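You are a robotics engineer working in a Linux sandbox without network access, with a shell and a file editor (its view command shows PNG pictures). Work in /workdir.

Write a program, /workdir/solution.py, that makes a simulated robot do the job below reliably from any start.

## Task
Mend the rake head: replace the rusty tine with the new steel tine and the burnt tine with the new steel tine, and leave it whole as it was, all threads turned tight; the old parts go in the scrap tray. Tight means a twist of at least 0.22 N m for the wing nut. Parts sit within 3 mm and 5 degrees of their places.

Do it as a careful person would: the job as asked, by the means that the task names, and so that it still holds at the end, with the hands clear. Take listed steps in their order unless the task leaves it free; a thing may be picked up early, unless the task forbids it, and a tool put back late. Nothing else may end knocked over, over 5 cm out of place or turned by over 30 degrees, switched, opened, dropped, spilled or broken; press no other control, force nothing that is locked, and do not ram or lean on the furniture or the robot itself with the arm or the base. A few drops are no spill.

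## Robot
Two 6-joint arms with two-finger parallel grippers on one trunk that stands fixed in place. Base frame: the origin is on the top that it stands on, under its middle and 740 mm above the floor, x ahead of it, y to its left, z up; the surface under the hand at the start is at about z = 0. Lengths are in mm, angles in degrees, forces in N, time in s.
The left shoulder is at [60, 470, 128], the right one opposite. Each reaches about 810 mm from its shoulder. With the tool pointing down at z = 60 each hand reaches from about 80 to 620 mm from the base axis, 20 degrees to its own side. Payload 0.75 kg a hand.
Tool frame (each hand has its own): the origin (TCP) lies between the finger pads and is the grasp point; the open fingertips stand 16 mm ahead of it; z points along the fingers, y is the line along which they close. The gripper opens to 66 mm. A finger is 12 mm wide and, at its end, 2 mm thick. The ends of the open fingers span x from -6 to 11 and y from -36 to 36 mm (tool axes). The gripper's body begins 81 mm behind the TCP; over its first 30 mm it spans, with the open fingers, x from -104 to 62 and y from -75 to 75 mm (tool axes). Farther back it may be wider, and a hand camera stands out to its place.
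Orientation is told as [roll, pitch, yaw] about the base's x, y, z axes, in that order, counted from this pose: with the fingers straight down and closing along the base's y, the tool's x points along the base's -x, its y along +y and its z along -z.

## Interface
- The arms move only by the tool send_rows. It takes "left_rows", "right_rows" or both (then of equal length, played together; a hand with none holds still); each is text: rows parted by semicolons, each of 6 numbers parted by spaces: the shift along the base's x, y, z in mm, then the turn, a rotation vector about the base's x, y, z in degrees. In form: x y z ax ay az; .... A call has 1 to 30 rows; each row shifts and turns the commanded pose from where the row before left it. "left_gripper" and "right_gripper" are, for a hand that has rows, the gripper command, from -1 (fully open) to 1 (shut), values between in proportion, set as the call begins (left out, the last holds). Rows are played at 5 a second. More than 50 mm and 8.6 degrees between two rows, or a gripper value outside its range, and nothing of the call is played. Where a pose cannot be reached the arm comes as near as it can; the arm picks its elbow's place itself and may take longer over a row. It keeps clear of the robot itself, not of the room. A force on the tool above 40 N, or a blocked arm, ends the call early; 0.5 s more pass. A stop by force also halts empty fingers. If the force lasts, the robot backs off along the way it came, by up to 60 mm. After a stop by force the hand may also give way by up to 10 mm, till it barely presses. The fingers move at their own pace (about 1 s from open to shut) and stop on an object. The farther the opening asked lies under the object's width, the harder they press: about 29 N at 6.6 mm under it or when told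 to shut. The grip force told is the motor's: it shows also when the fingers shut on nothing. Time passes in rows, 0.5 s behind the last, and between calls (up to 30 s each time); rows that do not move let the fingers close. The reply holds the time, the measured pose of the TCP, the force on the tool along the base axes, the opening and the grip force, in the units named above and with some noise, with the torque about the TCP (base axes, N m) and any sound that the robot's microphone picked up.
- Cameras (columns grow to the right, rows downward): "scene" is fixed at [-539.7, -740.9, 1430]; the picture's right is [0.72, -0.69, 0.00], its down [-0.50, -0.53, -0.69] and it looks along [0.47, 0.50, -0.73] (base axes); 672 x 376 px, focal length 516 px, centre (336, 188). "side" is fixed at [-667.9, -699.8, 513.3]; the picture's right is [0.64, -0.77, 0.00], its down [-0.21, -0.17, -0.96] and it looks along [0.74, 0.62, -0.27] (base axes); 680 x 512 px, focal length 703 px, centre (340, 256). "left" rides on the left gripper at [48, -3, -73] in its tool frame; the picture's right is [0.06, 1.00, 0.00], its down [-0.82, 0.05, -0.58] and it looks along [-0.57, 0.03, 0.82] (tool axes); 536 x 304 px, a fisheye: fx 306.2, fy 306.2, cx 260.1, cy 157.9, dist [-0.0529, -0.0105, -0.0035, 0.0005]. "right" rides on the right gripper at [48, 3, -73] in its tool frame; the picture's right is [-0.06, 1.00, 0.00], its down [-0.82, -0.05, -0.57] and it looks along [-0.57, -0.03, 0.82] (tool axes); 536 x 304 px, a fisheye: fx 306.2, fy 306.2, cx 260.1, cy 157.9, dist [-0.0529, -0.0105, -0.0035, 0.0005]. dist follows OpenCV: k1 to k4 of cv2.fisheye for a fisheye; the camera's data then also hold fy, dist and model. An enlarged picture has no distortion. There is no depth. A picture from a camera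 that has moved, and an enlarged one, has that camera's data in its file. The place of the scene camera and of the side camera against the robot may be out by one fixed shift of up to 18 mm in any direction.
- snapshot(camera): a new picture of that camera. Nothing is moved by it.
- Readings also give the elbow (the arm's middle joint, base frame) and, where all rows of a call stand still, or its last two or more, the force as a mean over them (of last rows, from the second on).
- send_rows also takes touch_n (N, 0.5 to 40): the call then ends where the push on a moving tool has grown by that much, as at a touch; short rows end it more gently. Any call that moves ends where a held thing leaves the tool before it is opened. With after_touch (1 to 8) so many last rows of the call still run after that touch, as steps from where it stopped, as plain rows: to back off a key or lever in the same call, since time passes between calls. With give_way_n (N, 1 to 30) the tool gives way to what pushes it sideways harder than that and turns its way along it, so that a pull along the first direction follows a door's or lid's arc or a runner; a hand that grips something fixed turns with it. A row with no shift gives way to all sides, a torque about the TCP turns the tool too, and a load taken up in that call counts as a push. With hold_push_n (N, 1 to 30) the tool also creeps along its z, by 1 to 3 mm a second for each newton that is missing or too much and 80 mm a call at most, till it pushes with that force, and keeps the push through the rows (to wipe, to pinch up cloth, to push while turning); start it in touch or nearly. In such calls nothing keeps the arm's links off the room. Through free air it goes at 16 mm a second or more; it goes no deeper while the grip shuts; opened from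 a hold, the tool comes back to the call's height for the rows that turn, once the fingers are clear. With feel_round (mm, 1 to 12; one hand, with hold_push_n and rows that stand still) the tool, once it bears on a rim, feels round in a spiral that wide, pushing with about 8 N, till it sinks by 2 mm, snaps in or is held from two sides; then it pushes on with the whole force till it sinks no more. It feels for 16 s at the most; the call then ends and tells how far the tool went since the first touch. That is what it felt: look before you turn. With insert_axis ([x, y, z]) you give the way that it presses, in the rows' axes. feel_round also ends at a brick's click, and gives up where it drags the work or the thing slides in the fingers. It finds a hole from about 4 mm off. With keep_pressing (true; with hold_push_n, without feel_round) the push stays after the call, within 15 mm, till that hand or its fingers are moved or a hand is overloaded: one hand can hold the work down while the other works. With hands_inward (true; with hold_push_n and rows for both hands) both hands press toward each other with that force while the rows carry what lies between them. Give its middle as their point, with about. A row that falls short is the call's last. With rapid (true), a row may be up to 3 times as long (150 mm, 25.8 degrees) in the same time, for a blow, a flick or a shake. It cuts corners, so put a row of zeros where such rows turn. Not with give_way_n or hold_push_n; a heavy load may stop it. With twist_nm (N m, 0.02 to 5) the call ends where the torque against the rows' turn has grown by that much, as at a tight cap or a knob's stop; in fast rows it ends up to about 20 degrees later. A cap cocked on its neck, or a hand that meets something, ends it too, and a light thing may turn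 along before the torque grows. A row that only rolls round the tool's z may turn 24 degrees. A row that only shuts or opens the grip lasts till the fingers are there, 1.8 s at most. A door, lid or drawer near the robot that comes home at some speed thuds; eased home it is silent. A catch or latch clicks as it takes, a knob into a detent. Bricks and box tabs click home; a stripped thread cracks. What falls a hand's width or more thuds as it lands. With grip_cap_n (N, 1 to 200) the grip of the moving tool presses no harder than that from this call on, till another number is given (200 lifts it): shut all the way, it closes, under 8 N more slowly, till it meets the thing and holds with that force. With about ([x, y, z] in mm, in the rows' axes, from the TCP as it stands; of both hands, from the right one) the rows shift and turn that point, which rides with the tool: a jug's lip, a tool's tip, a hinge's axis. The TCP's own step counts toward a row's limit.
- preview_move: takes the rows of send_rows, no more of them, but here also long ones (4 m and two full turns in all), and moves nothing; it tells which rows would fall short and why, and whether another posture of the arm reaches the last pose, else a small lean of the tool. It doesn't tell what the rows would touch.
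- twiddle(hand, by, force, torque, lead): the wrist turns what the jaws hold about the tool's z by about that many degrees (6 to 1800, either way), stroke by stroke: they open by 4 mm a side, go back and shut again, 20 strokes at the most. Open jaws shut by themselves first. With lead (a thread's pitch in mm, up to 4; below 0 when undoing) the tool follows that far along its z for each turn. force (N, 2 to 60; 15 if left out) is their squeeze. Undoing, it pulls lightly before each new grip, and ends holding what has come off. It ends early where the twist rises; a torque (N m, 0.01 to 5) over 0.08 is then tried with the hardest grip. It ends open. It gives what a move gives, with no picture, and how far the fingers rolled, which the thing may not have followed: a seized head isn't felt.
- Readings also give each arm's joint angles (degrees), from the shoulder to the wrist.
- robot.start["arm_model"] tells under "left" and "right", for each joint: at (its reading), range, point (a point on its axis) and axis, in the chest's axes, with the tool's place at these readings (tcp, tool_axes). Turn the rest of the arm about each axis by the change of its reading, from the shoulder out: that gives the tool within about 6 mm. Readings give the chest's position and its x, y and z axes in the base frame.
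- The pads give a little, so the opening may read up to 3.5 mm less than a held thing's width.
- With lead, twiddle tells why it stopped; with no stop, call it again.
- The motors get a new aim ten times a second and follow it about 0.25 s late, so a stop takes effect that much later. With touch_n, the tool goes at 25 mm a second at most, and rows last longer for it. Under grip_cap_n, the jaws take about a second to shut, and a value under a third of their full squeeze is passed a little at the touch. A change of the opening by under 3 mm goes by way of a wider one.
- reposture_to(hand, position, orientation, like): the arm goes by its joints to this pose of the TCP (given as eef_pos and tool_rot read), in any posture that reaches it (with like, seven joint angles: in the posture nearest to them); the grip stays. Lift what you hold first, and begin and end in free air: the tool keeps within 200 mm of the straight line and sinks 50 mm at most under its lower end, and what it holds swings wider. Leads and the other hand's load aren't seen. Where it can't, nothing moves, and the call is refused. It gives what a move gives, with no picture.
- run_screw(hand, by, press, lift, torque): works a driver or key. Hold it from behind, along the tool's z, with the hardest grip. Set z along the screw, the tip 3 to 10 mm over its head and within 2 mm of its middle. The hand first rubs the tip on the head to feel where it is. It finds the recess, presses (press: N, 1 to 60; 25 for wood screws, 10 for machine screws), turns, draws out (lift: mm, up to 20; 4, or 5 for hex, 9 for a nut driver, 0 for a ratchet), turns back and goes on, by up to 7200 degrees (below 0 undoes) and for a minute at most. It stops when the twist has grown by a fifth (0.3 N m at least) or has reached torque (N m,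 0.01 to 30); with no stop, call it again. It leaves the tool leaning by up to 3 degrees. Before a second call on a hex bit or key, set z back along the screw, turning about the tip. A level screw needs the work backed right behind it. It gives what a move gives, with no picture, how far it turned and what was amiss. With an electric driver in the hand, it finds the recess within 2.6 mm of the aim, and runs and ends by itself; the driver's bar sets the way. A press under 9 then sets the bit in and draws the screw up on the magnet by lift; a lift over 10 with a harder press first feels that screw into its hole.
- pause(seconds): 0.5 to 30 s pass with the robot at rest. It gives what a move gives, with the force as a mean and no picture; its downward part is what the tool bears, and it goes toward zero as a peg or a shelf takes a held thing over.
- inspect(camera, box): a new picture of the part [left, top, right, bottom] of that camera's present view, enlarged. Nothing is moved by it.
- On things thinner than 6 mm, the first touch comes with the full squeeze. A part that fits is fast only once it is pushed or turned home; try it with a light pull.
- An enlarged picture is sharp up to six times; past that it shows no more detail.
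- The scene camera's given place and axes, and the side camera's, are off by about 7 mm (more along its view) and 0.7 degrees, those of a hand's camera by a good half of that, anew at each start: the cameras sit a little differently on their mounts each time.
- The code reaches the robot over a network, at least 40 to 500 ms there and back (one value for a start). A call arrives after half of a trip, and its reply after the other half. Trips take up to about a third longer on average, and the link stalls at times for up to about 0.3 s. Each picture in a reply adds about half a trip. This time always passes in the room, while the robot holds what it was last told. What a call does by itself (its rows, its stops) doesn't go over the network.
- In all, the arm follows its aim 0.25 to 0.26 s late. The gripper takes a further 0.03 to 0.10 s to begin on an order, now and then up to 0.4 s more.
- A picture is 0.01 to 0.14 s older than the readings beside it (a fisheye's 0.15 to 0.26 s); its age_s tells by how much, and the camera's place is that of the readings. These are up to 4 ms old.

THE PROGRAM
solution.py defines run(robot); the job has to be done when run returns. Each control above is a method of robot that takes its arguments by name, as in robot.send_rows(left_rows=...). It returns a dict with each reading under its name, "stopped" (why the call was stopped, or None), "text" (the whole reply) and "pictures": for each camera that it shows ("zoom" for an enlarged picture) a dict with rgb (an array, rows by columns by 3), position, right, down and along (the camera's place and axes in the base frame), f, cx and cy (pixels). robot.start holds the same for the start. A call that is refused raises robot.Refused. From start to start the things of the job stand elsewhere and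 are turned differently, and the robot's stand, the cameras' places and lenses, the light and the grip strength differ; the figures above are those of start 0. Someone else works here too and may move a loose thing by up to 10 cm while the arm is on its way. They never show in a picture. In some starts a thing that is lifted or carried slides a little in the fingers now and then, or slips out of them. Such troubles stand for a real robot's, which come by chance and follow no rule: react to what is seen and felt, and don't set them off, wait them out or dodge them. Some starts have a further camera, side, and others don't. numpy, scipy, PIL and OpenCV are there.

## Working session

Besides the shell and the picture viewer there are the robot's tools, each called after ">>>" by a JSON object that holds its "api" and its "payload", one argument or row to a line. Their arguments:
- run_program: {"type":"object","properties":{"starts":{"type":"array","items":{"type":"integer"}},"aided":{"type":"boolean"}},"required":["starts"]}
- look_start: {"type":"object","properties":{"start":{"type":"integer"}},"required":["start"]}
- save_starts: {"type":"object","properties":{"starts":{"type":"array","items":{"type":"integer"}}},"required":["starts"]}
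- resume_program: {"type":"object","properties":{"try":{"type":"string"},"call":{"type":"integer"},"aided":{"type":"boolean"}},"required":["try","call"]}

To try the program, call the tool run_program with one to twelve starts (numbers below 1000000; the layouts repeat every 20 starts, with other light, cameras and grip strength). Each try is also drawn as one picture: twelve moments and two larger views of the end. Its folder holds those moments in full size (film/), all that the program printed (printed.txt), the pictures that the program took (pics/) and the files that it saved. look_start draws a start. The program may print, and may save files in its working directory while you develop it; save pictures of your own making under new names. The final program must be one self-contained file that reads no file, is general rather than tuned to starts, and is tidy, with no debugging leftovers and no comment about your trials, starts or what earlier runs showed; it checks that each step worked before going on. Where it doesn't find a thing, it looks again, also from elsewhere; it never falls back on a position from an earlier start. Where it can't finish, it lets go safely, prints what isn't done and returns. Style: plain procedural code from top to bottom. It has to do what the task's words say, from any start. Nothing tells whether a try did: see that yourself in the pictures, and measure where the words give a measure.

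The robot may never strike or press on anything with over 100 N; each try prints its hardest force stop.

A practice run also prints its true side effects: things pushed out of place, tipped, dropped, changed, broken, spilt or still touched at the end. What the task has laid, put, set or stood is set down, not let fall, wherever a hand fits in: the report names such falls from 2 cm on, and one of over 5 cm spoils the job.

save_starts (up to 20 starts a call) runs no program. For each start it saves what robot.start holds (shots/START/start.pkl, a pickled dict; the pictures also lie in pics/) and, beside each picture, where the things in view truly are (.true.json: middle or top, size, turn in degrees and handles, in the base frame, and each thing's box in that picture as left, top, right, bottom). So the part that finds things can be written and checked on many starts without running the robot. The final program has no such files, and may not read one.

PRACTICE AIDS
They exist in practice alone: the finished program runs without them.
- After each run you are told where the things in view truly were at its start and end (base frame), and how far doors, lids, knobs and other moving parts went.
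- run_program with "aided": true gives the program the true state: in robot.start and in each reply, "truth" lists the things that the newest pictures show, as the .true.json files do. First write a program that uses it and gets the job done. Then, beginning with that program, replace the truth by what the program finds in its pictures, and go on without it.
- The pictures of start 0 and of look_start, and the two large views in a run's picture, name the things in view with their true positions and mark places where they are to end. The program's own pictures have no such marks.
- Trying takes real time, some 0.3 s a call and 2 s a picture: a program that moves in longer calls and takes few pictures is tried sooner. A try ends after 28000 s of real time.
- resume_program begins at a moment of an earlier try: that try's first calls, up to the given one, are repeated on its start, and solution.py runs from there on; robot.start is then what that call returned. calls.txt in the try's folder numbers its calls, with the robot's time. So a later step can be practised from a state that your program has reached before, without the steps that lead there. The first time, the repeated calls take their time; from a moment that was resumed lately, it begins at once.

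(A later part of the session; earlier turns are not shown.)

```bash
cd /workdir; cat src/d_move.py src/e_bearings.py
```

```text
# ---------------------------------------------------------------- moving

def send(plans, **options):
    """Plays a list of commanded poses for each hand in the plans; returns why that stopped early, or None."""
    for first in range(0, max(map(len, plans.values())), 30):
        parts = {hand: poses[first:first + 30] for hand, poses in plans.items()}
        rows = {hand + '_rows': '; '.join(' '.join('%.3f' % value for value in gap(a, b))
                                          for a, b in zip([ARM[hand]['command']] + part, part))
                for hand, part in parts.items()}
        reading = WORLD['robot'].send_rows(**rows, **options)
        take_reading(reading)
        for hand, part in parts.items():
            ARM[hand]['command'] = read_pose(reading, hand) if reading['stopped'] else part[-1]
            ARM[hand]['friction_cov'] += np.diag(np.square(FRICTION_DRIFT)) * (20 if reading['stopped'] else 1)
        if reading['stopped']:
            return reading['stopped']
    return None


def true_angles(hand):
    return ARM[hand]['angles'] + joint_errors(hand, ARM[hand]['angles'])


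def lag_of(hand):
    """How far each joint stands behind its command."""
    arm = ARM[hand]
    aim = angles_for(hand, arm['command'], arm['angles'])
    return np.zeros(6) if aim is None else aim - arm['angles']


def sag_terms(hand, angles):
    pose, twists = kinematics(hand, angles)
    rise = np.linalg.solve(jacobian(twists, pose[:3, 3]), np.eye(6)[2])
    return np.column_stack([np.eye(6), np.diag(levers(hand, angles)), rise.clip(-.6, .6)])


def friction(hand, angles):
    """Each joint's sag at these angles and its dead band, as learnt from the moves so far."""
    return sag_terms(hand, angles) @ ARM[hand]['friction'][6:], ARM[hand]['friction'][:6].clip(.05)


def learn_friction(hand, way):
    """Learns from the lag of the joints that last turned a known way, or that lag more than was thought possible."""
    arm, lag = ARM[hand], lag_of(hand)
    sag, band = friction(hand, arm['angles'])
    way = np.where(way == 0, np.sign(lag - sag) * (np.abs(lag - sag) > band), way)
    terms, cov = np.hstack([np.diag(way), sag_terms(hand, arm['angles'])])[way != 0], arm['friction_cov']
    noise = np.diag(np.square([.08, .12, .15, .12, .15, .15])[way != 0])
    gain = cov @ terms.T @ np.linalg.inv(terms @ cov @ terms.T + noise)
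    arm['friction'] = arm['friction'] + gain @ (lag[way != 0] - terms @ arm['friction']).clip(-1, 1)
    arm['friction_cov'] = cov - gain @ terms @ cov


def commands(hand, path):
    """The poses to command for a path of true angles, each joint led by its friction; and how each ends up turning."""
    angles, true = ARM[hand]['angles'], true_angles(hand)
    sag, band = friction(hand, angles)
    ahead, error = ((lag_of(hand) - sag) / band).clip(-2, 2), joint_errors(hand, true)
    poses, last, run = [], angles, np.zeros(6)
    for target in path:
        target = angles + target - true - joint_errors(hand, target) + error
        way = np.sign(target - last) * (np.abs(target - last) > .015)
        ahead = np.where((way != 0) & (ahead * way < .7), way * .95, ahead)
        run = np.where(run * way < 0, 0, run) + target - last
        poses.append(kinematics(hand, target + friction(hand, target)[0] + band * ahead)[0])
        last = target
    return poses + poses[-1:], np.sign(run) * (np.abs(run) > 1)


def follow(paths, free=False, **options):
    """Takes each hand's joints along its path of true angles; in free air that teaches their friction."""
    count, plans, ways = max(3, *map(len, paths.values())), {}, {}
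    before = {hand: ARM[hand]['angles'] for hand in paths}
    for hand, path in paths.items():
        knots = np.linspace(0, len(path), count + 1)[1:]
        even = [np.interp(knots, range(len(path) + 1), joint) for joint in np.transpose([true_angles(hand), *path])]
        plans[hand], ways[hand] = commands(hand, np.transpose(even))
    stopped = send(plans, **options)
    for hand in paths if free and not stopped else ():
        moved = ARM[hand]['angles'] - before[hand]
        learn_friction(hand, np.sign(moved) * (np.abs(moved) > .08) if count == 3 else ways[hand])
    return stopped


def relaxed(hand):
    """The command under which the large joints neither push nor pull."""
    angles = ARM[hand]['angles']
    return kinematics(hand, angles + np.r_[friction(hand, angles)[0][:3], lag_of(hand)[3:]])[0]


def jaws(opening, *hands):
    return {hand + '_gripper': 1 - opening / 33 for hand in hands}


def grip(opening, *hands):
    """Eases the arms, then opens or shuts their hands."""
    send({hand: [relaxed(hand)] for hand in hands})
    send({hand: [ARM[hand]['command']] for hand in hands}, **jaws(opening, *hands))


def within_limits(hand, angles):
    if angles is None:
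        return False
    low, high = ARM[hand]['limits'].T
    read = angles - WORLD['state'][ARM[hand]['slot']][6:12]
    return bool(np.all((read > low + [3, 3, 25, 3, 3, 3]) & (read < high - 3)))


def posture_for(hand, goal):
    """The joint angles, elbow up, at which a hand reaches a pose, or None."""
    arm = ARM[hand]
    seed = np.array([0, 15, 85, 0, 80, 0.])
    ahead, wanted = (point - arm['points'][0] for point in (kinematics(hand, seed)[0][:3, 3], goal[:3, 3]))
    seed[0] = (np.arctan2(wanted[1], wanted[0]) - np.arctan2(ahead[1], ahead[0])) / RAD * arm['axes'][0, 2]
    seed[5] = gap(kinematics(hand, seed)[0], goal)[3:] @ kinematics(hand, seed)[1][3:, 5]
    angles = angles_for(hand, goal, seed)
    angles = None if angles is None else (angles + 180) % 360 - 180
    return angles if within_limits(hand, angles) else None


def straight(hand, angles, goal, speed):
    """The joint angles along a straight line to a goal, rolling the way that the wrist allows, or None."""
    start = kinematics(hand, angles)[0]
    across = np.cross(start[:3, 2], goal[:3, 2])
    swing = unit(across) * np.arctan2(norm(across), start[:3, 2] @ goal[:3, 2]) / RAD
    short, shift = rotvec(start[:3, :3].T @ rot(-swing) @ goal[:3, :3])[2], goal[:3, 3] - start[:3, 3]
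    for roll in (short, short - 360 * np.sign(short)):
        path, count = [angles], int(max(norm(shift) / speed, np.hypot(norm(swing), roll) / 6.5)) + 1
        for f in np.arange(1, count + 1) / count:
            pose = frame(start[:3, 3] + shift * f, rot(swing * f) @ start[:3, :3] @ rot(UP * roll * f))
            path.append(angles_for(hand, pose, path[-1]))
            if not within_limits(hand, path[-1]):
                break
        else:
            return path[1:]
    return None


def route(hand, goals, speed):
    path = [true_angles(hand)]
    for goal in goals:
        leg = straight(hand, path[-1], goal, speed)
        if leg is None:
            return None
        path += leg
    return path[1:]


def require(condition, complaint):
    if not condition:
        raise RuntimeError(complaint)


def move(*goals, speed=12, **options):
    """Moves hands in straight lines; each goal holds a true pose for each of them. Returns why it stopped, or None."""
    paths = {hand: route(hand, [goal[hand] for goal in goals], speed) for hand in goals[0]}
    require(all(paths.values()), 'a hand cannot reach its goal')
    return follow(paths, **options)


def lift(height, *hands, speed=12):
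    return move({hand: raised(pose_of(hand), height) for hand in hands}, speed=speed)


def correction(hand, goal, point, tolerance):
    """The angles that bring a point of the tool to where it is in the goal, by the wrist if that will do; or None."""
    angles = true_angles(hand)
    pose, twists = kinematics(hand, angles)
    error = np.r_[apply(goal, point) - apply(pose, point), gap(pose, goal)[3:]]
    if norm(error[:2]) < tolerance and abs(error[2]) < 1 + tolerance and norm(error[3:5]) < 1.5 and abs(error[5]) < 1.2:
        return None
    step = np.zeros(6)
    joints, rows = ([3, 4, 5], [0, 1, 5]) if abs(error[2]) < .8 + tolerance else ([1, 3, 4, 5], [0, 1, 2, 5])
    effect = jacobian(twists, apply(pose, point))
    step[joints] = np.linalg.solve(effect[np.ix_(rows, joints)], error[rows])
    if norm((error - effect @ step)[3:5]) < 1.2 and norm(error[:3]) < 8:
        return [angles + step]
    path = route(hand, [goal], 12)
    require(path, 'a hand cannot reach its goal')
    return path


def settle(goals, point=(0, 0, 0), tolerance=.6):
    """Brings each hand exactly to its goal, as judged at a point of the tool."""
    for _ in range(6):
        paths = {hand: path for hand, goal in goals.items() if (path := correction(hand, goal, point, tolerance))}
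        if not paths:
            break
        follow(paths, free=True)


def load_of(hand):
    """Points on a hand and on what it carries, in the tool's frame."""
    into = inverse(pose_of(hand))
    return np.vstack([apply(into @ pose_of(name), thing['shape']['hull']) for name, thing in THING.items()
                      if carrier_of(name) == hand and len(thing['shape']['hull'])])


def obstacles(hand, leave_out=()):
    return solids([name for name in THING if carrier_of(name) == hand] + list(leave_out)).values()


def travel(hand, goal, speed=35, **options):
    """Takes a hand through free air to a goal, by the simplest way that keeps clear of all things."""
    start, load, bodies = pose_of(hand), load_of(hand), obstacles(hand)
    margin = min(20, *(distance_to(bodies, apply(pose, load)).min() - 1.5 for pose in (start, goal)))
    ways = []
    for height in (0, 170, 210, 250, 300):
        for out, back in ((0, 0), (1, 0), (0, 1), (1, 1)):
            leave, arrive = (raised(pose, max(0, height - pose[2, 3])) for pose in (start, goal))
            turn_off, turn_in = frame((-80 * out, 0, 0)) @ leave, frame((-80 * back, 0, 0)) @ arrive
            stops = [start, leave, turn_off, turn_in, arrive, goal]
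            ways.append([b for a, b in zip(stops, stops[1:]) if b is goal or norm(gap(a, b)) > 1])
    best = (-1, None)
    for way in ways:
        path = route(hand, way, speed)
        if path:
            poses = [kinematics(hand, (a + b) / 2)[0] for a, b in zip(path, path[1:])] + [goal]
            best = max(best, (min(distance_to(bodies, apply(pose, load)).min() for pose in poses), path), key=lambda b: b[0])
            if best[0] >= margin:
                break
    room, path = best
    require(path and room >= min(margin, 5), 'the %s hand has no free way' % hand)
    require(not follow({hand: path}, free=True, **options), 'the %s hand was stopped on its way' % hand)


def roll(hand, degrees, opening, wait, start, **options):
    """Turns the last joint alone from a commanded start, anticlockwise from above, after so many rows for the jaws."""
    count = int(abs(degrees) / 23) + 1
    poses = [start @ frame(rotation=rot(-UP * degrees * f)) for f in np.arange(1, count + 1) / count]
    return send({hand: [start] * wait + poses}, **jaws(opening, hand), **options)


# ---------------------------------------------------------------- getting one's bearings

def side_of(hand):
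    return np.sign(ARM[hand]['points'][0][1])


def other(hand):
    return HANDS[1 - HANDS.index(hand)]


def nearest_hand(point):
    return min(HANDS, key=lambda hand: norm((point - ARM[hand]['points'][0])[:2]))


def pointing_down(position, yaw=0.):
    return upright(position, yaw) @ frame(rotation=DOWN)


def on_rake(y, z):
    return apply(pose_of('rake'), (0, y, z))


def stand_aside(hand):
    """Takes a hand up to its own side, out of the other's way."""
    goal = pointing_down((260, 340 * side_of(hand), 290))
    if norm(gap(pose_of(hand), goal)[:3]) > 30:
        travel(hand, goal)


def lookouts(hand):
    """Views of the table from one high place after another."""
    for x, y, yaw in ((235, 230, 0), (235, 120, 0), (260, 400, 0), (280, 300, -90), (280, 250, 90), (330, 250, 180)):
        if y < 200:
            stand_aside(other(hand))
        travel(hand, pointing_down((x, y * side_of(hand), 315), yaw * side_of(hand)))
        yield take(hand)


def find_rake(view):
    """Finds the whole rake on its stand in a hand's picture, and with it the errors of that hand."""
    before, seen = memory(), search(view, 'stand', STAND, np.arange(-180, 180, 3))
    if seen is not None and 'stand' not in THING:
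        note('stand', STAND, None, seen, [50, 50, 0, 0, 0, 20])
        note('rake', RAKE, 'stand', frame(), [.7, .7, .1, 0, 0, .1])
        note('strip', STRIP, 'rake', frame(UP * STRIP_SEAT), [.4, .4, .1, 0, 0, .1])
        for y in STUDS:
            note(('nut', y), NUT, 'rake', frame((0, y, NUT_SEAT)))
    if seen is not None and best_fit(view, ['stand', 'rake', 'strip'], [seen @ frame((0, y, 0)) for y in (0, -16, 16, -32, 32)]):
        return True
    recall(before)
    return False


def find_block(view):
    before, seen = memory(), search(view, 'block', BLOCK, np.arange(-45, 45, 6))
    if seen is not None:
        note('block', BLOCK, None, seen, [50, 50, 0, 0, 0, 90])
        if best_fit(view, ['block'], [seen @ upright((0, 0, 0), yaw) for yaw in (0, 90, -15, 15, 75, 105)]):
            return True
    recall(before)
    return False


def find_tray(view):
    seen = search(view, 'tray', TRAY, np.arange(-45, 45, 5))
    if seen is not None:
        note('tray', TRAY, None, seen)
    return seen is not None


def find_others(view):
    """Looks for the tray and the block of new tines, as far as they are still missing; returns whether both are known."""
    return all(['tray' in THING or find_tray(view), 'block' in THING or find_block(view)])


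def survey():
    """Finds the rake with each hand's camera, and the tray and the block with either."""
    for hand in HANDS:
        view = next((view for view in lookouts(hand) if fit(view, [hand + ' fingers']) and find_rake(view)), None)
        require(view, 'the %s hand does not see the rake' % hand)
        known = find_others(view)
    for hand in HANDS:
        known = known or any(fit(view, ['stand', 'rake', 'strip']) and find_others(view) for view in lookouts(hand))
    require(known, 'the scrap tray or the new tines are not to be seen')


# ---------------------------------------------------------------- holding things

def opening_of(hand):
    return reading_of(hand, 'gripper_width')


def in_hand(hand, name):
    return inverse(pose_of(hand)) @ pose_of(name)


def carried_to(hand, name, goal):
    """The tool's pose that puts the thing in the hand at a goal."""
    return goal @ inverse(in_hand(hand, name))


def best_pose(hand, poses, leave_out=(), clear=40):
    """Of some poses for the tool, the one with room round it for which the wrist rolls least, or None."""
    load, bodies, ranked = load_of(hand), obstacles(hand, [*leave_out, other(hand) + ' body', other(hand) + ' fingers']), []
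    for pose in poses:
        angles = posture_for(hand, pose)
        if angles is not None and posture_for(hand, raised(pose, clear)) is not None:
            ranked.append((min(20, distance_to(bodies, apply(pose, load)).min()) - abs(angles[5]) / 90, len(ranked), pose))
    return max(ranked)[2] if ranked else None
```

```bash
cd /workdir; cat src/f_nuts.py src/g_strip.py src/h_tines.py src/y_run.py
```

```text
# ---------------------------------------------------------------- the wing nuts

NUT_OPEN = 54   # the opening that clears the wings
NUT_GRIP = 18   # the TCP's height over the nut's foot
THREAD = 2430   # how far a nut turns before it is off the thread


def nut_grasps(nut, height=0):
    pose = pose_of(nut)
    return [pointing_down(pose[:3, 3] + UP * (NUT_GRIP + height), yaw_of(pose) + flip) for flip in (0, 180)]


def nearest_nut_grasp(hand, nut, height=0):
    return min(nut_grasps(nut, height), key=lambda pose: norm(gap(pose_of(hand), pose)[3:]))


def spot_nut(view, nut, spread):
    """Pinpoints an upright nut near its noted pose, trying all headings if need be."""
    thing, trials = dict(THING[nut]), []
    for yaw in range(0, 180, 30):
        note(nut, NUT, thing['on'], thing['pose'] @ upright((0, 0, 0), yaw))
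        trials.append((pinpoint(view, nut, [*spread, 0, 0, 10]), THING[nut]['pose']))
        if trials[-1][0] > .45:
            break
    score, pose = max(trials, key=lambda trial: trial[0])
    note(nut, NUT, thing['on'], pose if score > .42 else thing['pose'])
    return score > .42


def holds_nut(hand):
    return abs(opening_of(hand) - (NUT_SPAN - 2)) < 2.5


def see_held_nut(view, nut):
    return holds_nut(view['hand']) and pinpoint(view, nut, [1.5, .5, 2.5, 2, 6, 6], 7) > .42


def reach_round_nut(hand, nut, grasp):
    """Brings the open jaws from above to either side of a nut's wing tips."""
    travel(hand, raised(grasp, 45), **jaws(NUT_OPEN, hand))
    require(spot_nut(look(hand), nut, [2.5, 2.5, 1.5]), 'a wing nut is not where it was')
    settle({hand: nearest_nut_grasp(hand, nut, 28)}, tolerance=1.5)
    move({hand: nearest_nut_grasp(hand, nut)}, speed=7, free=True)
    centre_on_nut(hand, nut)


def centre_on_nut(hand, nut):
    require(spot_nut(look(hand), nut, [1.2, 1.2, 1.2]), 'the wing nut does not show between the jaws')
    settle({hand: nearest_nut_grasp(hand, nut)}, tolerance=.7)


def wrist_roll(hand, angles=None):
    """The last joint's angle, counted anticlockwise from above."""
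    angles = ARM[hand]['angles'] if angles is None else angles
    return angles[5] * np.sign(kinematics(hand, angles)[1][5, 5])


def rolled_most_nearly(hand, poses, degrees):
    rolls = [(abs(wrist_roll(hand, angles) - degrees), k) for k, pose in enumerate(poses)
             if (angles := posture_for(hand, pose)) is not None]
    require(rolls, 'a stud is out of reach')
    return poses[min(rolls)[1]]


def stroke(hand, nut, way, press=0, **options):
    """Grips a nut and turns it as far as the wrist's quarter turn that way; returns how far, and why it stopped."""
    before = wrist_roll(hand)
    stopped = roll(hand, way * 90 - before, 0, 2, raised(relaxed(hand), -press), **options)
    turned = (wrist_roll(hand) - before) * (opening_of(hand) > 30)
    THING[nut]['pose'] = THING[nut]['pose'] @ upright(UP * PITCH * turned / 360, turned)
    return turned, stopped


def swing_back(hand, way):
    roll(hand, -way * 180, NUT_OPEN, 1, relaxed(hand))


def unscrew(hand, nut):
    """Turns a nut off its stud and lifts it clear."""
    reach_round_nut(hand, nut, rolled_most_nearly(hand, nut_grasps(nut), -60))
    turned = 0
    for count in range(1, 30):
        turned += stroke(hand, nut, 1)[0]
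        held = holds_nut(hand)
        if held and turned > THREAD and lift_nut(hand, nut):
            return
        swing_back(hand, 1)
        if count in (1, 4, 8) or not held or turned > THREAD - 400:
            loosen('rake', [.3, .3, .05, 0, 0, .05])
            centre_on_nut(hand, nut)
    require(False, 'a wing nut does not come off')


def lift_nut(hand, nut):
    """Pulls lightly at a nut and lifts it if it is off the thread; else leaves the hand where it was."""
    start = pose_of(hand)
    lift(8, hand, speed=3)
    if pose_of(hand)[2, 3] - start[2, 3] < 4:
        move({hand: start}, speed=5)
        return False
    move({hand: raised(start, 32)}, speed=8)
    note(nut, NUT, hand, frame(UP * NUT_GRIP, DOWN))
    require(see_held_nut(look(hand), nut), 'the wing nut has left the jaws')
    return True


def park_nut(hand, nut):
    """Stands the nut in the hand on the nearest roomy spot of the table."""
    bodies = [*obstacles(hand, [other(hand) + ' body', other(hand) + ' fingers']), (inverse(strip_place()), STRIP['boxes'])]
    places = table_grid(0, 15).reshape(-1, 3)
    span = norm((places - ARM[hand]['points'][0])[:, :2])
    places = places[(span > 190) & (span < 470) & (places[:, 0] > 40) & (places[:, 0] < pose_of('stand')[0, 3] - 60)
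                    & (np.abs(places[:, 1]) < 400)]
    merit = distance_to(bodies, places).clip(0, 70) - .02 * norm(places - pose_of(nut)[:3, 3])
    place = places[merit.argmax()]
    tool = best_pose(hand, [pointing_down(place + UP * NUT_GRIP, yaw) for yaw in range(0, 360, 30)])
    require(tool is not None, 'there is no room to put a wing nut down')
    travel(hand, raised(tool, 40))
    require(see_held_nut(look(hand), nut), 'the wing nut has left the jaws')
    tool = carried_to(hand, nut, upright(place, yaw_of(pose_of(nut))))
    settle({hand: raised(tool, 12)}, tolerance=2)
    move({hand: raised(tool, -6)}, speed=4)
    grip(NUT_OPEN, hand)
    note(nut, NUT, None, upright(pose_of(nut)[:3, 3] * [1, 1, 0], yaw_of(pose_of(nut))))
    lift(40, hand)
    require(spot_nut(look(hand), nut, [2, 2, 2]), 'the wing nut does not stand where it was put')


def take_nut_off(y):
    hand, nut = nearest_hand(on_rake(y, 0)), ('nut', y)
    stand_aside(other(hand))
    unscrew(hand, nut)
    park_nut(hand, nut)


def pick_up_nut(hand, nut):
    grasp = best_pose(hand, nut_grasps(nut), [nut])
    require(grasp is not None, 'a wing nut is out of reach')
    reach_round_nut(hand, nut, grasp)
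    grip(0, hand)
    require(holds_nut(hand), 'the jaws missed a wing nut')
    note(nut, NUT, hand, frame(UP * NUT_GRIP, DOWN))
    lift(40, hand)
    require(see_held_nut(look(hand), nut), 'the wing nut has left the jaws')


def slip_nut_over(hand, nut, y):
    """Brings the nut in the hand over a stud, lowers it onto the start of the thread and lets go."""
    above = on_rake(y, STUD_TOP + 24 + NUT_GRIP)
    travel(hand, rolled_most_nearly(hand, [pointing_down(above, yaw) for yaw in range(0, 360, 15)], 90))
    yaw = yaw_of(pose_of(nut))
    at = lambda height: {hand: carried_to(hand, nut, upright(on_rake(y, STUD_TOP + height), yaw))}
    for _ in range(4):
        for _ in range(2):
            view = look(hand)
            require(see_held_nut(view, nut), 'the wing nut has left the jaws')
            anchor(view, 'rake', STUD, (0, y, STUD_TOP))
            settle(at(22), in_hand(hand, nut)[:3, 3], 1.2)
        settle(at(5), in_hand(hand, nut)[:3, 3], .4)
        move(at(-12), speed=3)
        for degrees in (-30, 30, 0):
            see_held_nut(look(hand), nut)
            if pose_of(nut)[2, 3] < on_rake(y, STUD_TOP - 3)[2]:
                grip(NUT_OPEN, hand)
                note(nut, NUT, 'rake', upright((0, y, STUD_TOP - 6), yaw_of(pose_of(nut)) - yaw_of(pose_of('rake'))))
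                return
            roll(hand, degrees, 0, 0, ARM[hand]['command'])
        move(at(22), speed=8)
    require(False, 'a wing nut does not go onto its stud')


def twist_of(hand):
    return reading_of(hand, 'wrist_torque')[2]


def nut_height(nut):
    return THING[nut]['pose'][2, 3] - NUT_SEAT


def screw_down(hand, nut):
    """Turns a nut down its stud and tight."""
    idle = []
    centre_on_nut(hand, nut)
    for count in range(1, 30):
        if stroke(hand, nut, -1, 7 if nut_height(nut) > 6 else 3, twist_nm=.13)[1]:
            break
        idle.append(twist_of(hand))
        held = holds_nut(hand)
        swing_back(hand, -1)
        if count % 3 == 1 or not held:
            loosen('rake', [.3, .3, .05, 0, 0, .05])
            centre_on_nut(hand, nut)
    else:
        require(False, 'a wing nut does not go down its stud')
    friction_twist = np.median(idle) if idle else .1
    twists = []
    while len(twists) < 2 or np.mean(twists[-2:]) < .31:
        require(len(twists) < 25 and holds_nut(hand), 'a wing nut does not come tight')
        roll(hand, -3, 0, 0, ARM[hand]['command'])
        twists.append(twist_of(hand) - friction_twist)
    grip(NUT_OPEN, hand)
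    lift(35, hand)
    require(spot_nut(look(hand), nut, [1, 1, 1.5]) and abs(nut_height(nut)) < 2, 'a wing nut is not down on the strip')


def put_nut_on(y):
    hand, nut = nearest_hand(on_rake(y, 0)), ('nut', y)
    stand_aside(other(hand))
    pick_up_nut(hand, nut)
    slip_nut_over(hand, nut, y)
    screw_down(hand, nut)


# ---------------------------------------------------------------- the keeper strip, which both hands carry by its ends

STRIP_OPEN = 46
STRIP_GRIP = 20  # the TCP's height over the strip's underside
END_HOLE = STUDS[-1]


def strip_place():
    """Where the strip is to lie meanwhile: alongside the rake and midway between the arms."""
    stand = pose_of('stand')
    return upright(apply(stand, (-125, inverse(stand)[1, 3], 0)), yaw_of(stand))


def strip_grasps(pose, half=END_HOLE):
    """Each tool's pose at its end hole of a strip at this pose, with the camera looking inward."""
    return {hand: pointing_down(apply(pose, (0, half * side_of(hand), STRIP_GRIP)), yaw_of(pose) - 90 * side_of(hand))
            for hand in HANDS}


def strip_at(pose):
    """Each tool's pose with which the carried strip is at this pose."""
    grasps = strip_grasps(pose, norm(gap(pose_of('left end'), pose_of('right end'))[:3]) / 2)
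    return {hand: grasps[hand] @ frame(UP * STRIP_GRIP - in_hand(hand, hand + ' end')[:3, 3]) for hand in HANDS}


def carried_strip():
    """The level pose of the carried strip."""
    left, right = (pose_of(hand + ' end')[:3, 3] for hand in HANDS)
    return upright((left + right) / 2, np.arctan2(*(left - right)[:2] * [-1, 1]) / RAD)


def see_strip(hand):
    """Fits the strip by its edges and, along its length, by its end hole or the stud in that."""
    view, y = look(hand, needed=['strip']), END_HOLE * side_of(hand)
    if view['good'] and THING['strip']['on'] == 'rake':
        anchor(view, 'rake', STUD, (0, y, STUD_TOP), floor=NUT_SEAT)
    elif view['good']:
        anchor(view, 'strip', HOLE, (0, y, STRIP_HEIGHT), 2.5)
    return view['good']


def holds_strip(hand):
    return abs(opening_of(hand) - (STRIP_WIDTH - 1)) < 2.5


def see_held_strip(hand):
    """Finds anew how a hand holds its end of the strip; returns the picture."""
    loosen(hand + ' end', [.3, 1, 1, 1.5, .7, .5])
    view = look(hand, needed=[hand + ' end'])
    require(holds_strip(hand) and view['good'], 'the keeper strip has left the jaws')
    anchor(view, hand + ' end', HOLE, (0, 0, STRIP_HEIGHT), 2)
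    return view


def pick_up_strip():
    for hand in HANDS:
        travel(hand, raised(strip_grasps(pose_of('strip'))[hand], 45), **jaws(STRIP_OPEN, hand))
        require(see_strip(hand), 'the keeper strip is not where it was')
    settle(strip_grasps(raised(pose_of('strip'), 26)), tolerance=1.5)
    move(strip_grasps(pose_of('strip')), speed=7, free=True)
    require(all([see_strip(hand) for hand in HANDS]), 'the keeper strip is not between the jaws')
    settle(strip_grasps(pose_of('strip')))
    grip(0, *HANDS)
    require(all(map(holds_strip, HANDS)), 'the jaws missed the keeper strip')
    for hand in HANDS:
        end = pose_of('strip') @ upright((0, END_HOLE * side_of(hand), 0), 90 + 90 * side_of(hand))
        note(hand + ' end', STRIP_END, hand, inverse(pose_of(hand)) @ end, [1, 1, 1, 0, 0, 0])
    del THING['strip']
    lift(42, *HANDS, speed=4)
    for hand in HANDS:
        see_held_strip(hand)


def carry_strip(*poses):
    """Carries the strip through some level poses, turning it by small steps."""
    stops = [carried_strip()]
    for pose in poses:
        start, step = stops[-1], gap(stops[-1], pose)
        count = int(abs(step[5]) / 5) + 1
        stops += [upright(start[:3, 3] + step[:3] * f, yaw_of(start) + step[5] * f) for f in np.arange(1, count + 1) / count]
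    require(not move(*map(strip_at, stops[1:]), speed=16), 'the keeper strip met something on its way')


def let_go_of_strip():
    grip(STRIP_OPEN, *HANDS)
    for hand in HANDS:
        del THING[hand + ' end']
    lift(45, *HANDS)


def take_strip_off():
    loosen('strip', [.5, .5, 0, 0, 0, .15])
    pick_up_strip()
    carry_strip(raised(pose_of('rake') @ frame((-125, 0, 0)), STUD_TOP + 14), raised(strip_place(), 25))
    for hand in HANDS:
        see_held_strip(hand)
    move(strip_at(raised(strip_place(), -6)), speed=5)
    note('strip', STRIP, None, strip_place(), [3, 3, 0, 0, 0, 1])
    let_go_of_strip()
    require(all([see_strip(hand) for hand in HANDS]), 'the keeper strip does not lie where it was put')


def put_strip_on():
    loosen('strip', [2, 2, 0, 0, 0, 1])
    pick_up_strip()
    over = lambda x, y, z: pose_of('rake') @ frame((x, y, z))
    carry_strip(over(-125, 0, STUD_TOP + 14))
    for x, y in ((0, 0), (0, 0), (1, 0), (-1, 0), (0, 1), (0, -1)):
        carry_strip(over(-45, 0, STUD_TOP + 14))
        loosen('rake', [.4, .4, .05, 0, 0, .08])
        for hand in HANDS:
            anchor(see_held_strip(hand), 'rake', STUD, (0, END_HOLE * side_of(hand), STUD_TOP))
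        carry_strip(over(x, y, STUD_TOP + 12))
        for hand in HANDS:
            see_held_strip(hand)
        settle(strip_at(over(x, y, STUD_TOP + 6)), UP * STRIP_GRIP, .4)
        move(strip_at(over(x, y, STUD_TOP - 14)), speed=3)
        if all(pose_of(hand + ' end')[2, 3] < STUD_TOP - 7 for hand in HANDS):
            break
        move(strip_at(over(x, y, STUD_TOP + 14)), speed=5)
    else:
        require(False, 'the keeper strip does not go over the studs')
    move(strip_at(over(0, 0, STRIP_SEAT - 6)), speed=4)
    note('strip', STRIP, 'rake', frame(UP * STRIP_SEAT), [.5, .5, 2, .5, .5, .15])
    let_go_of_strip()
    require(all([see_strip(hand) for hand in HANDS]) and abs(pose_of('strip')[2, 3] - STRIP_SEAT) < 2.5,
            'the keeper strip is not down on the tines')
    note('strip', STRIP, 'rake', frame(UP * STRIP_SEAT), [.5, .5, .1, 0, 0, .15])


# ---------------------------------------------------------------- the tines

TINE_OPEN = 28
TINE_RISE = TINE_LENGTH - HEAD_HEIGHT  # how far a seated tine rises before its tip is out
PINCH = np.array([3.3, 0, 11])         # where in the tool's frame a tine's axis is held,
PINCH_DEPTH = 4                        # ... that far below the top of its head


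def tine_grasp(head, yaw, lean):
    """The tool's pose at a standing tine's head, with the wrist leaning to the camera's side."""
    return upright(head - UP * PINCH_DEPTH, yaw) @ frame(rotation=rot((0, -lean, 0)) @ DOWN) @ frame(-PINCH)


def stance_at(hand, y, most):
    """The heading and least lean with which a hand draws a tine through a hole of the rake, or None."""
    along = yaw_of(pose_of('rake')) - 90 * side_of(hand)
    outward = on_rake(y, 0) - ARM[hand]['points'][0]
    slant = (np.arctan2(outward[1], outward[0]) / RAD - along + 90) % 180 - 90
    for lean in range(0, most + 1, 2):
        for yaw in along + np.clip(slant, -25, 25) + np.array([0, 180]):
            poses = [tine_grasp(on_rake(y, STRIP_SEAT + rise), yaw, lean) for rise in (0, TINE_RISE + 16)]
            if all(posture_for(hand, pose) is not None for pose in poses):
                return yaw, lean
    return None


def look_down_on(hand, point, height):
    """A picture from above a point, or from as near to that as the hand reaches."""
    towards = unit((ARM[hand]['points'][0] - point) * [1, 1, 0])
    poses = (pointing_down(point * [1, 1, 0] + towards * back + UP * height) for back in range(0, 400, 20))
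    travel(hand, next(pose for pose in poses if posture_for(hand, raised(pose, 10)) is not None))
    return look(hand)


def head_colours():
    """The colour of each tine's head, from the picture that sees it from most nearly above."""
    best = {y: (0, None) for y in TINE_HOLES}
    disc = np.array([[(x, y, 0) for x in range(-3, 4)] for y in range(-3, 4)])
    for hand in HANDS:
        stand_aside(other(hand))
        middle = max((on_rake(y, 0) for y in (-100, 100)), key=lambda point: point[1] * side_of(hand))
        view = look_down_on(hand, middle - (15, 0, 0), 250)
        for y in TINE_HOLES:
            pixels = project(view, on_rake(y, STRIP_SEAT) + disc)
            steepness = unit(view['pose'][:3, 3] - on_rake(y, STRIP_SEAT))[2]
            if (pixels > 0).all() and (pixels < view['size'] - 1).all() and steepness > best[y][0]:
                best[y] = steepness, np.median(sample(view['rgb'], pixels), (0, 1))
    return {y: colour for y, (_, colour) in best.items() if colour is not None}


def find_bad_tines():
    """The holes of the rusty tine and of the burnt one."""
    colours = head_colours()
    burnt = min(colours, key=lambda y: colours[y].mean())
    rusty = max((y for y in colours if y != burnt), key=lambda y: chroma(colours[y]) @ (1, -1))
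    return rusty, burnt


def holds_tine(hand):
    return abs(opening_of(hand) - (HEAD_WIDTH - 1)) < 3


def pinch_tine(hand, name, yaw, lean, floor):
    """Grips the head of a standing tine."""
    grasp = lambda: tine_grasp(pose_of(name)[:3, 3], yaw, lean)
    travel(hand, raised(grasp(), 45), **jaws(TINE_OPEN, hand))
    look(hand)
    settle({hand: raised(grasp(), 22)}, PINCH, 1.2)
    view = look(hand)
    if THING[name]['on'] == 'block':
        require(pinpoint(view, name, [2, 2, 1, 0, 0, 0], floor=floor) > .35, 'a new tine is not where it was')
    move({hand: grasp()}, speed=6, free=True)
    settle({hand: grasp()}, PINCH)
    grip(0, hand)
    require(holds_tine(hand), 'the jaws missed a tine')
    note(name, TINE, hand, inverse(grasp()) @ upright(pose_of(name)[:3, 3], yaw))


def draw_tine(hand, name, rise):
    """Draws the tine in the hand straight up out of its hole."""
    start = pose_of(hand)
    lift(rise, hand, speed=7)
    require(holds_tine(hand) and pose_of(hand)[2, 3] > start[2, 3] + rise - 6, 'a tine does not come out')


def pull_from_rake(hand, name, y):
    stance = stance_at(hand, y, 42)
    require(stance, 'a tine is out of reach')
    stand_aside(other(hand))
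    note(name, TINE, 'rake', frame((0, y, STRIP_SEAT)))
    pinch_tine(hand, name, *stance, BEAM_TOP)
    draw_tine(hand, name, TINE_RISE + 14)
    loosen('rake', [.5, .5, .05, 0, 0, .1])
    look(hand)


def lay_in_tray(hand, name, aside):
    """Stands the tine's tip on the tray's floor and lowers its head, so that it turns in the jaws till it lies."""
    pivot, length, floor = np.array([3.5, 0, 14.5]), TINE_LENGTH - 8, 4
    axis = -THING[name]['pose'][:3, 2]
    held = np.arctan2(axis[0], axis[2]) / RAD
    first = max(35, held)

    def arc(yaw):
        spot = upright(pose_of('tray')[:3, 3], yaw)
        return [spot @ frame((-47 + length * np.sin(slant * RAD), aside, floor + length * np.cos(slant * RAD)),
                             rot((0, (first - held) * (87 - slant) / (87 - first), 0)) @ DOWN) @ frame(-pivot)
                for slant in np.linspace(first, 87, 7)]

    hand_over(name, None)
    last = best_pose(hand, [arc(yaw_of(pose_of('tray')) + k)[-1] for k in range(0, 360, 90)], [name, 'tray'], 100)
    hand_over(name, hand)
    require(last is not None, 'the scrap tray is out of reach')
    poses = arc(yaw_of(last))
    travel(hand, raised(poses[0], 45))
    look(hand)
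    settle({hand: raised(poses[0], 12)}, tolerance=2)
    require(holds_tine(hand), 'an old tine has left the jaws')
    move(*[{hand: pose} for pose in poses], speed=7)
    look(hand)
    grip(TINE_OPEN, hand)
    del THING[name]
    lift(90, hand, speed=20)
    look(hand)


def take_from_block(hand, name, lean, yaw):
    """Draws one of the new tines out of the block."""
    stand_aside(other(hand))
    loosen('block', [2, 2, 0, 0, 0, 1])
    view = look_down_on(hand, pose_of('block')[:3, 3] - (20, 0, 0), 225)
    trials = []
    for x, y in ((-25, -28), (-25, 28), (25, -28), (25, 28)):
        note(name, TINE, 'block', frame((x, y, 127)))
        trials.append((pinpoint(view, name, [1.5, 1.5, 1, 0, 0, 0], floor=75), THING[name]['pose']))
    score, pose = max(trials, key=lambda trial: trial[0])
    note(name, TINE, 'block', pose)
    pinch_tine(hand, name, yaw, lean, 75)
    draw_tine(hand, name, 55)


def see_held_tine(view, name):
    return holds_tine(view['hand']) and pinpoint(view, name, [1, .5, 1.5, 1, 2.5, 0], 7) > .3


def insert_tine(hand, name, y, yaw):
    """Threads the tine in the hand through a hole of the rake, seats it and lets go."""
    at = lambda rise: {hand: carried_to(hand, name, upright(on_rake(y, STRIP_SEAT + rise), yaw))}
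    tip = lambda: apply(THING[name]['pose'], -UP * TINE_LENGTH)
    travel(hand, at(TINE_RISE + 13)[hand])
    for _ in range(2):
        view = look(hand)
        see_held_tine(view, name)
        anchor(view, 'rake', HOLE, (0, y, BEAM_TOP))
        take(hand, on_rake(y, BEAM_TOP + 45), 200)
        settle(at(TINE_RISE + 9), tip())
    move(at(TINE_RISE - 22), speed=4)
    look(hand)
    move(at(-4), speed=7)
    look(hand)
    grip(TINE_OPEN, hand)
    del THING[name]
    lift(45, hand)
    look(hand)


def scrap_tine(y, aside):
    hand = nearest_hand(pose_of('tray')[:3, 3])
    pull_from_rake(hand, 'old tine', y)
    lay_in_tray(hand, 'old tine', aside)


def fit_new_tine(y, by_way_of):
    """Puts a new tine into a hole; where the block's hand is too far from that, the other hand passes it on."""
    hand = nearest_hand(pose_of('block')[:3, 3])
    if not stance_at(hand, y, 12):
        pull_from_rake(other(hand), 'new tine', by_way_of)
        insert_tine(other(hand), 'new tine', y, stance_at(other(hand), y, 12)[0])
        y = by_way_of
    yaw, lean = stance_at(hand, y, 12)
    take_from_block(hand, 'new tine', lean, yaw)
    insert_tine(hand, 'new tine', y, yaw)


def run(robot):
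    set_up(robot)
    survey()
    for y in STUDS:
        take_nut_off(y)
    take_strip_off()
    rusty, burnt = find_bad_tines()
    scrap_tine(rusty, -22)
    fit_new_tine(rusty, None)
    scrap_tine(burnt, 22)
    fit_new_tine(burnt, rusty)
    put_strip_on()
    for y in STUDS:
        put_nut_on(y)
    for hand in HANDS:
        stand_aside(hand)
```

```bash
cd /workdir; cat dev/harness.py dev/top.txt dev/ed.py dev/off.py dev/t5.py; ls dev runs
```

```text
# ======================= development harness =======================
import os, pickle, time, traceback, functools
np.set_printoptions(suppress=True, linewidth=220, precision=2)
_T = open('trace.txt', 'w', buffering=1); _D = dict(depth=0, calls=0, log=[], step=0, skip=0, t0=time.time(), pic=0)
def _f(v):
    if isinstance(v, np.ndarray) and v.shape == (4, 4): return '<%.1f %.1f %.1f y%.1f t%.1f>' % (*v[:3, 3], yaw_of(v), min(tilt_of(v), 180 - tilt_of(v)))
    if isinstance(v, dict): return 'view%s' % v.get('n', '') if 'rgb' in v else ' '.join(k[0] + _f(x) for k, x in v.items())
    if isinstance(v, float): return '%.2f' % v
    if isinstance(v, (list, tuple)): return '[%s]' % ','.join(map(_f, v)) if len(v) < 8 else '[%d]' % len(v)
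    return str(v)[:90]
def tr(*a): _T.write('%4d ' % _D['calls'] + ' ' * _D['depth'] + ' '.join(x if isinstance(x, str) else _f(x) for x in a) + '\n')
class _Proxy:
    def __init__(s, r): s.r = r; s.start = r.start; s.Refused = r.Refused
    def __getattr__(s, n):
        def f(**k):
            r = getattr(s.r, n)(**k); _D['calls'] += 1
            _D['log'].append(dict(name=n, args=k, n=_D['calls'], r={a: b for a, b in r.items() if a not in ('pictures',)}))
            if r.get('stopped'): tr('STOP', r['stopped'][:110])
            for key in r:
                if 'sound' in key or 'heard' in key or 'microphone' in key: tr('SOUND', key, str(r[key]))
            return r
        return f
def _overlay(v, names=()):
    im = v.get('im')
    if im is None: im = v['im'] = cv2.resize(v['rgb'].clip(0, 255).astype(np.uint8), None, fx=v['sc'], fy=v['sc'], interpolation=cv2.INTER_CUBIC)
    def dot(p, col): q = np.round((p + .5) * v['sc'] - .5).astype(int).clip(-9, 9999); cv2.rectangle(im, tuple(q.tolist()), tuple(q.tolist()), col, -1)
    if not names:
        for n, (local, normal, seen, found, reach) in v.get('matches', {}).items():
            px = project(v, apply(pose_of(n), local))
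            for p, f, e in zip(px, found, np.abs(((seen - px) * normal).sum(1))): dot(p, (0, 255, 0) if f and e < 1.5 else (255, 255, 0) if f else (255, 0, 0))
    for n in names:
        T = pose_of(n); c = THING[n]['shape']['contour']; P = apply(T, c[:, :3]); f = (c[:, 6:9] @ T[:3, :3].T * unit(v['pose'][:3, 3] - P)).sum(1)
        for p in project(v, P[(f > c[:, 9]) & (f < c[:, 10])]): dot(p, (255, 0, 255))
    cv2.imwrite('v%04d.jpg' % v['n'], im[..., ::-1], [1, 88])
def _state(): return dict(world={k: v for k, v in WORLD.items() if k != 'robot'}, arm=ARM, thing=THING)
def _wrap(name, after=None, quiet=False):
    f = globals().get(name)
    if f is None: return
    def g(*a, **k):
        if not quiet: tr(name, *a, *['%s=%s' % (x, _f(y)) for x, y in k.items()])
        pre = pose_of(a[0]['hand']) if name == 'fit' else None
        _D['depth'] += 1
        try: r = f(*a, **k)
        finally: _D['depth'] -= 1
        if after: after(r, a, k, pre)
        return r
    globals()[name] = g
def _a_take(r, a, k, pre):
    r['n'] = _D['calls']; r['sc'] = 2 if r['dist'] is not None else 1
    pickle.dump(dict(_state(), view=dict(r, rgb=r['rgb'].astype(np.uint8))), open('s%04d.pkl' % r['n'], 'wb'))
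def _a_fit(r, a, k, pre):
    v = a[0]; tr('fit', v, r, gap(pre, pose_of(v['hand'])), ' '.join('%s %.2f' % (n, s) for n, s in v['share'].items())); _overlay(v)
def _a_pin(r, a, k, pre):
    p = THING[a[1]]['pose']; on = THING[a[1]]['on']
    tr('pin', a[0], a[1], float(r), 'on', str(on), p[:3, 3], rotvec(p[:3, :3] @ (DOWN if p[2, 2] < 0 else np.eye(3))))
    if r > .35: _overlay(a[0], [a[1]])
def _hs(h): return 'F%s Tz%.2f w%.1f' % (np.array(reading_of(h, 'force')), reading_of(h, 'wrist_torque')[2], reading_of(h, 'gripper_width'))
def _a_go(r, a, k, pre):
    goals = {a[0]: a[1]} if isinstance(a[0], str) else [x for x in a if isinstance(x, dict)][-1]
    for h, goal in goals.items(): tr(' = off', gap(goal, pose_of(h)), _hs(h))
def _a_follow(r, a, k, pre):
    _D['log'][-1]['follow'] = {h: dict(err=p[-1] - true_angles(h), lag=lag_of(h), fric=friction(h, ARM[h]['angles']), free=k.get('free'), n=len(p)) for h, p in a[0].items()}
_wrap('take', _a_take, True); _wrap('fit', _a_fit, True); _wrap('pinpoint', _a_pin, True); _wrap('follow', _a_follow, True)
for _n in ('move', 'settle', 'travel'): _wrap(_n, _a_go)
_wrap('roll', lambda r, a, k, pre: tr('roll', _f(a[1]), pose_of(a[0]), _hs(a[0])), True)
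_wrap('grip', lambda r, a, k, pre: [tr('grip', _f(a[0]), pose_of(h), _hs(h)) for h in a[1:]], True)
_wrap('search', lambda r, a, k, pre: tr('search', a[1], r if r is not None else 'None'), True)
def _top(name):
    f = globals().get(name)
    if f is None: return
    def g(*a, **k):
        if _D['depth']: return f(*a, **k)
        _D['step'] += 1
        if _D['step'] <= _D['skip']: return _D['results'][_D['step']]
        tr('==== step', _D['step'], name, *a, 'real %.0f' % (time.time() - _D['t0'])); _D['depth'] += 1
        try: r = f(*a, **k)
        finally: _D['depth'] -= 1
        _D.setdefault('results', {})[_D['step']] = r
        pickle.dump(dict(_state(), step=_D['step'], calls=_D['calls'], results=_D['results']), open('ck%02d_%d.pkl' % (_D['step'], _D['calls']), 'wb'))
        return r
    globals()[name] = g
for _n in TOP: _top(_n)
_run, _set_up = run, set_up
def set_up(robot):
    if RESUME is None: return _set_up(robot)
    c = pickle.load(open(RESUME, 'rb')); WORLD.update(c['world'], robot=robot); ARM.update(c['arm']); THING.update(c['thing'])
    _D.update(skip=c['step'], calls=c['calls'], results=c['results'])
    for n, t in THING.items():
        for s in ('STAND', 'RAKE', 'STRIP', 'STRIP_END', 'NUT', 'TINE', 'BLOCK', 'TRAY', 'HAND', 'TRUNK'):
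            if 'tips' not in t['shape'] and t['shape']['boxes'].shape == globals()[s]['boxes'].shape and np.allclose(t['shape']['boxes'], globals()[s]['boxes'], atol=1.5): t['shape'] = globals()[s]
def run(robot):
    try:
        _run(_Proxy(robot))
        if 'extra' in globals(): extra()
    except Exception:
        tr(traceback.format_exc()); print(traceback.format_exc().splitlines()[-1])
    finally:
        tr('END real %.0f' % (time.time() - _D['t0'])); pickle.dump(_D['log'], open('log.pkl', 'wb'))
survey take_nut_off take_strip_off find_bad_tines scrap_tine fit_new_tine put_strip_on put_nut_on
def sub(p,old,new):
    s=open(p).read();assert s.count(old)==1,(p,old,s.count(old));open(p,'w').write(s.replace(old,new))
def between(p,a,b,new):
    s=open(p).read();assert s.count(a)==1,(a,s.count(a));i=s.index(a);j=s.index(b,i) if b else len(s);open(p,'w').write(s[:i]+new+s[j:])
S,M,C,D,E,F,G,H,Y=['/workdir/src/'+n+'.py' for n in 'a_shapes b_model c_sight d_move e_bearings f_nuts g_strip h_tines y_run'.split()]
"offline helpers: load the program's parts and old pictures"
import sys,glob,json,pickle,types,time
for _f in sorted(glob.glob('/workdir/src/[a-y]*.py')): exec(compile(open(_f).read(),_f,'exec'))
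np.set_printoptions(suppress=True,linewidth=200,precision=2)
def loadpic(f):
    c=json.load(open(f[:-4]+'.json'));c['rgb']=cv2.imread(f)[...,::-1].copy();return c
def begin(st):
    s=pickle.load(open(f'/workdir/shots/{st}/start.pkl','rb'));set_up(types.SimpleNamespace(start=s));return s
def oldpics(d):
    L=pickle.load(open(d+'/log.pkl','rb'));fs=[f for f in sorted(glob.glob(d+'/pics/*.png')) if '000_' not in f]
    E=[e for e in L if e['r']['pics']];assert len(E)==len(fs),(len(E),len(fs))
    return [(f,e['args'].get('camera'),e['last']) for f,e in zip(fs,E)]
def oldview(f,h,r):
    WORLD['reading']=r;set_read_pose(h,read_pose(r,h),np.array(r[h+'_joint angles'])[JOINTS]);return view_of(h,loadpic(f))
def ortho(v,T,z,half,step=.1,gain=1.3):
    g=np.arange(-half,half+1e-6,step);P=np.stack(np.broadcast_arrays(g[:,None],g[None,:],z),-1)
    im=(sample(v['rgb'],project(v,apply(T,P)))*gain).clip(0,255).astype(np.uint8).copy()
    for k in range(-int(half)//5*5,int(half)+1,5):
        i=int(round((k+half)/step))
        if 0<=i<len(g): im[i,::6]=(255,255,0) if k else (255,0,0);im[::6,i]=(255,255,0) if k else (255,0,0)
    return im
def overlay(v,sc=1,names=None):
    im=cv2.resize(v['rgb'].clip(0,255).astype(np.uint8),None,fx=sc,fy=sc,interpolation=cv2.INTER_CUBIC)
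    for n,(local,normal,seen,found,reach) in v.get('matches',{}).items():
        px=project(v,apply(pose_of(n),local));e=np.abs(((seen-px)*normal).sum(1))
        for p,f,ee in zip(px,found,e):
            q=np.round((p+.5)*sc-.5).astype(int)
            cv2.rectangle(im,tuple(q.tolist()),tuple((q+(sc>1 or v['dist'] is None)).tolist()),(0,255,0) if f and ee<1.5 else (255,255,0) if f else (255,0,0),-1)
    return im
def sheet(ims,cols,out,labels=None):
    h=max(i.shape[0] for i in ims);w=max(i.shape[1] for i in ims);W=np.zeros((h*((len(ims)+cols-1)//cols),w*cols,3),np.uint8)
    for k,i in enumerate(ims):
        i=i.copy()
        if labels: cv2.putText(i,str(labels[k]),(2,12),0,.42,(255,255,0),1,cv2.LINE_AA)
        W[k//cols*h:k//cols*h+i.shape[0],k%cols*w:k%cols*w+i.shape[1]]=i
    cv2.imwrite('/workdir/pics/'+out,W[...,::-1])
def contour_on(im,v,name,col=(255,255,0),sc=1):
    T=pose_of(name);c=THING[name]['shape']['contour'];P=apply(T,c[:,:3]);f=(c[:,6:9]@T[:3,:3].T*unit(v['pose'][:3,3]-P)).sum(1)
    for p in project(v,P[(f>c[:,9])&(f<c[:,10])]):
        q=np.round((p+.5)*sc-.5).astype(int);cv2.rectangle(im,tuple(q.tolist()),tuple((q+1).tolist()),col,-1)
    return im
def snap(run,n):
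    s=pickle.load(open(f'/workdir/runs/{run}/s{n:04d}.pkl','rb'));WORLD.update(s['world']);ARM.clear();ARM.update(s['arm']);THING.clear();THING.update(s['thing'])
    v=s['view'];v['rgb']=v['rgb'].astype(np.float32);return v
# kinematic dry run: perfect robot, perfect sight, to catch plain errors and planning failures
from off import *
import off,traceback
g=off.__dict__
class Fake:
    def __init__(s,st): s.start=pickle.load(open(f'/workdir/shots/{st}/start.pkl','rb'));s.r=dict(s.start);s.n=0;s.rows=0;s.tw=0
    def send_rows(s,**k):
      r=dict(s.r,stopped=None);s.n+=1
      for h in HANDS:
        if h+'_rows' not in k: continue
        T=ARM[h]['command'].copy();q=ARM[h]['angles'];c=q
        for row in k[h+'_rows'].split(';'):
            v=np.array(row.split(),float);s.rows+=1
            assert norm(v[:3])<=50 and (norm(v[3:])<=8.6 or (norm(v[3:])<=24 and norm(np.cross(unit(v[3:]),T[:3,2]))<.01)),v
            T=frame(T[:3,3]+v[:3],rot(v[3:])@T[:3,:3]);c=angles_for(h,T,c);assert c is not None and (c>ARM[h]['limits'][:,0]).all() and (c<ARM[h]['limits'][:,1]).all(),c
            aim=c-[0,-.3,.5,0,-1.7,.3];band=np.array([.25,.8,.5,.1,.3,.2]);q=np.clip(q,aim-band,aim+band)
        T=kinematics(h,q)[0]
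        r[h+'_eef_pos']=T[:3,3];r[h+'_tool_rot']=Rotation.from_matrix(T[:3,:3]@DOWN).as_euler('xyz',degrees=True);r[h+'_joint angles']=np.insert(q,2,0)
        if h+'_gripper' in k:
            w=33*(1-k[h+'_gripper']);o=s.r[h+'_gripper_width'];r[h+'_gripper_width']=w if w>1 else {54:38.5,46:28.5,28:12}.get(round(o),o)
        if 'twist_nm' in k:
            s.tw+=1
            if s.tw%4==0: r['stopped']='the torque grew'
        r[h+'_wrist_torque']=[0,0,.1 if 'twist_nm' in k else .5]
      s.r=r;return r
def setup(st,x0,y0,yaw=0):
    f=Fake(st);set_up(f)
    note('stand',STAND,None,upright((x0,y0,0),yaw));note('rake',RAKE,'stand',frame());note('strip',STRIP,'rake',frame((0,0,120)))
    for y in STUDS: note(('nut',y),NUT,'rake',frame((0,y,134)))
    note('tray',TRAY,None,pose_of('stand')@frame((0,-365,0)));note('block',BLOCK,None,pose_of('stand')@frame((0,346,0)));return f
g.update(take=lambda h,*a,**k:dict(hand=h),look=lambda h,*a,**k:dict(hand=h,good=True),pinpoint=lambda *a,**k:.6,anchor=lambda *a,**k:True,find=lambda *a,**k:True,fit=lambda *a,**k:True,survey=lambda:[travel(h,pointing_down((190,220*side_of(h),315))) for h in HANDS],set_up=lambda r:None)
def fb():
    for h in HANDS: stand_aside(other(h));look_down_on(h,on_rake(100*side_of(h),0)-(15,0,0),250)
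    return -20,-100
g['find_bad_tines']=fb
PL=[];_pn=park_nut
def pn(h,n): _pn(h,n);PL.append(pose_of(n)[:2,3].round().tolist())
g['park_nut']=pn
g['nut_height']=lambda n:0
if __name__=='__main__':
  for st,x0,y0 in [(0,310,100),(4,310,0),(5,260,100),(6,260,50),(7,310,150),(11,260,0),(14,260,150)][int(sys.argv[1]):int(sys.argv[2])]:
    f=setup(st,x0,y0);t=time.time()
    print(x0,y0);PL.clear()
    try: off.run(f);print('ok',f.n,f.rows,round(time.time()-t),PL)
    except Exception: print(''.join(traceback.format_exc().splitlines(True)[-12:]))
dev:
base.py
build.sh
cal.py
e1.py
e2.py
e3.py
e4.py
e5.py
e6.py
ed.py
fing.py
fr.py
fr2.py
fr3.py
fr4.py
geo.py
harness.py
kin.py
lib1.py
off.py
plot.py
pnp.py
reach.py
t1.py
t2.py
t3.py
t4.py
t5.py
t6.py
t7.py
t8.py
top.txt
v.py
vis0.py

runs:
002_start2
003_start0
004_start0
004_start1
005_start0
005_start1
005_start5
006_start0
007_start0
008_start0
009_start0
010_start0
011_start0
011_start4
011_start5
011_start7
```

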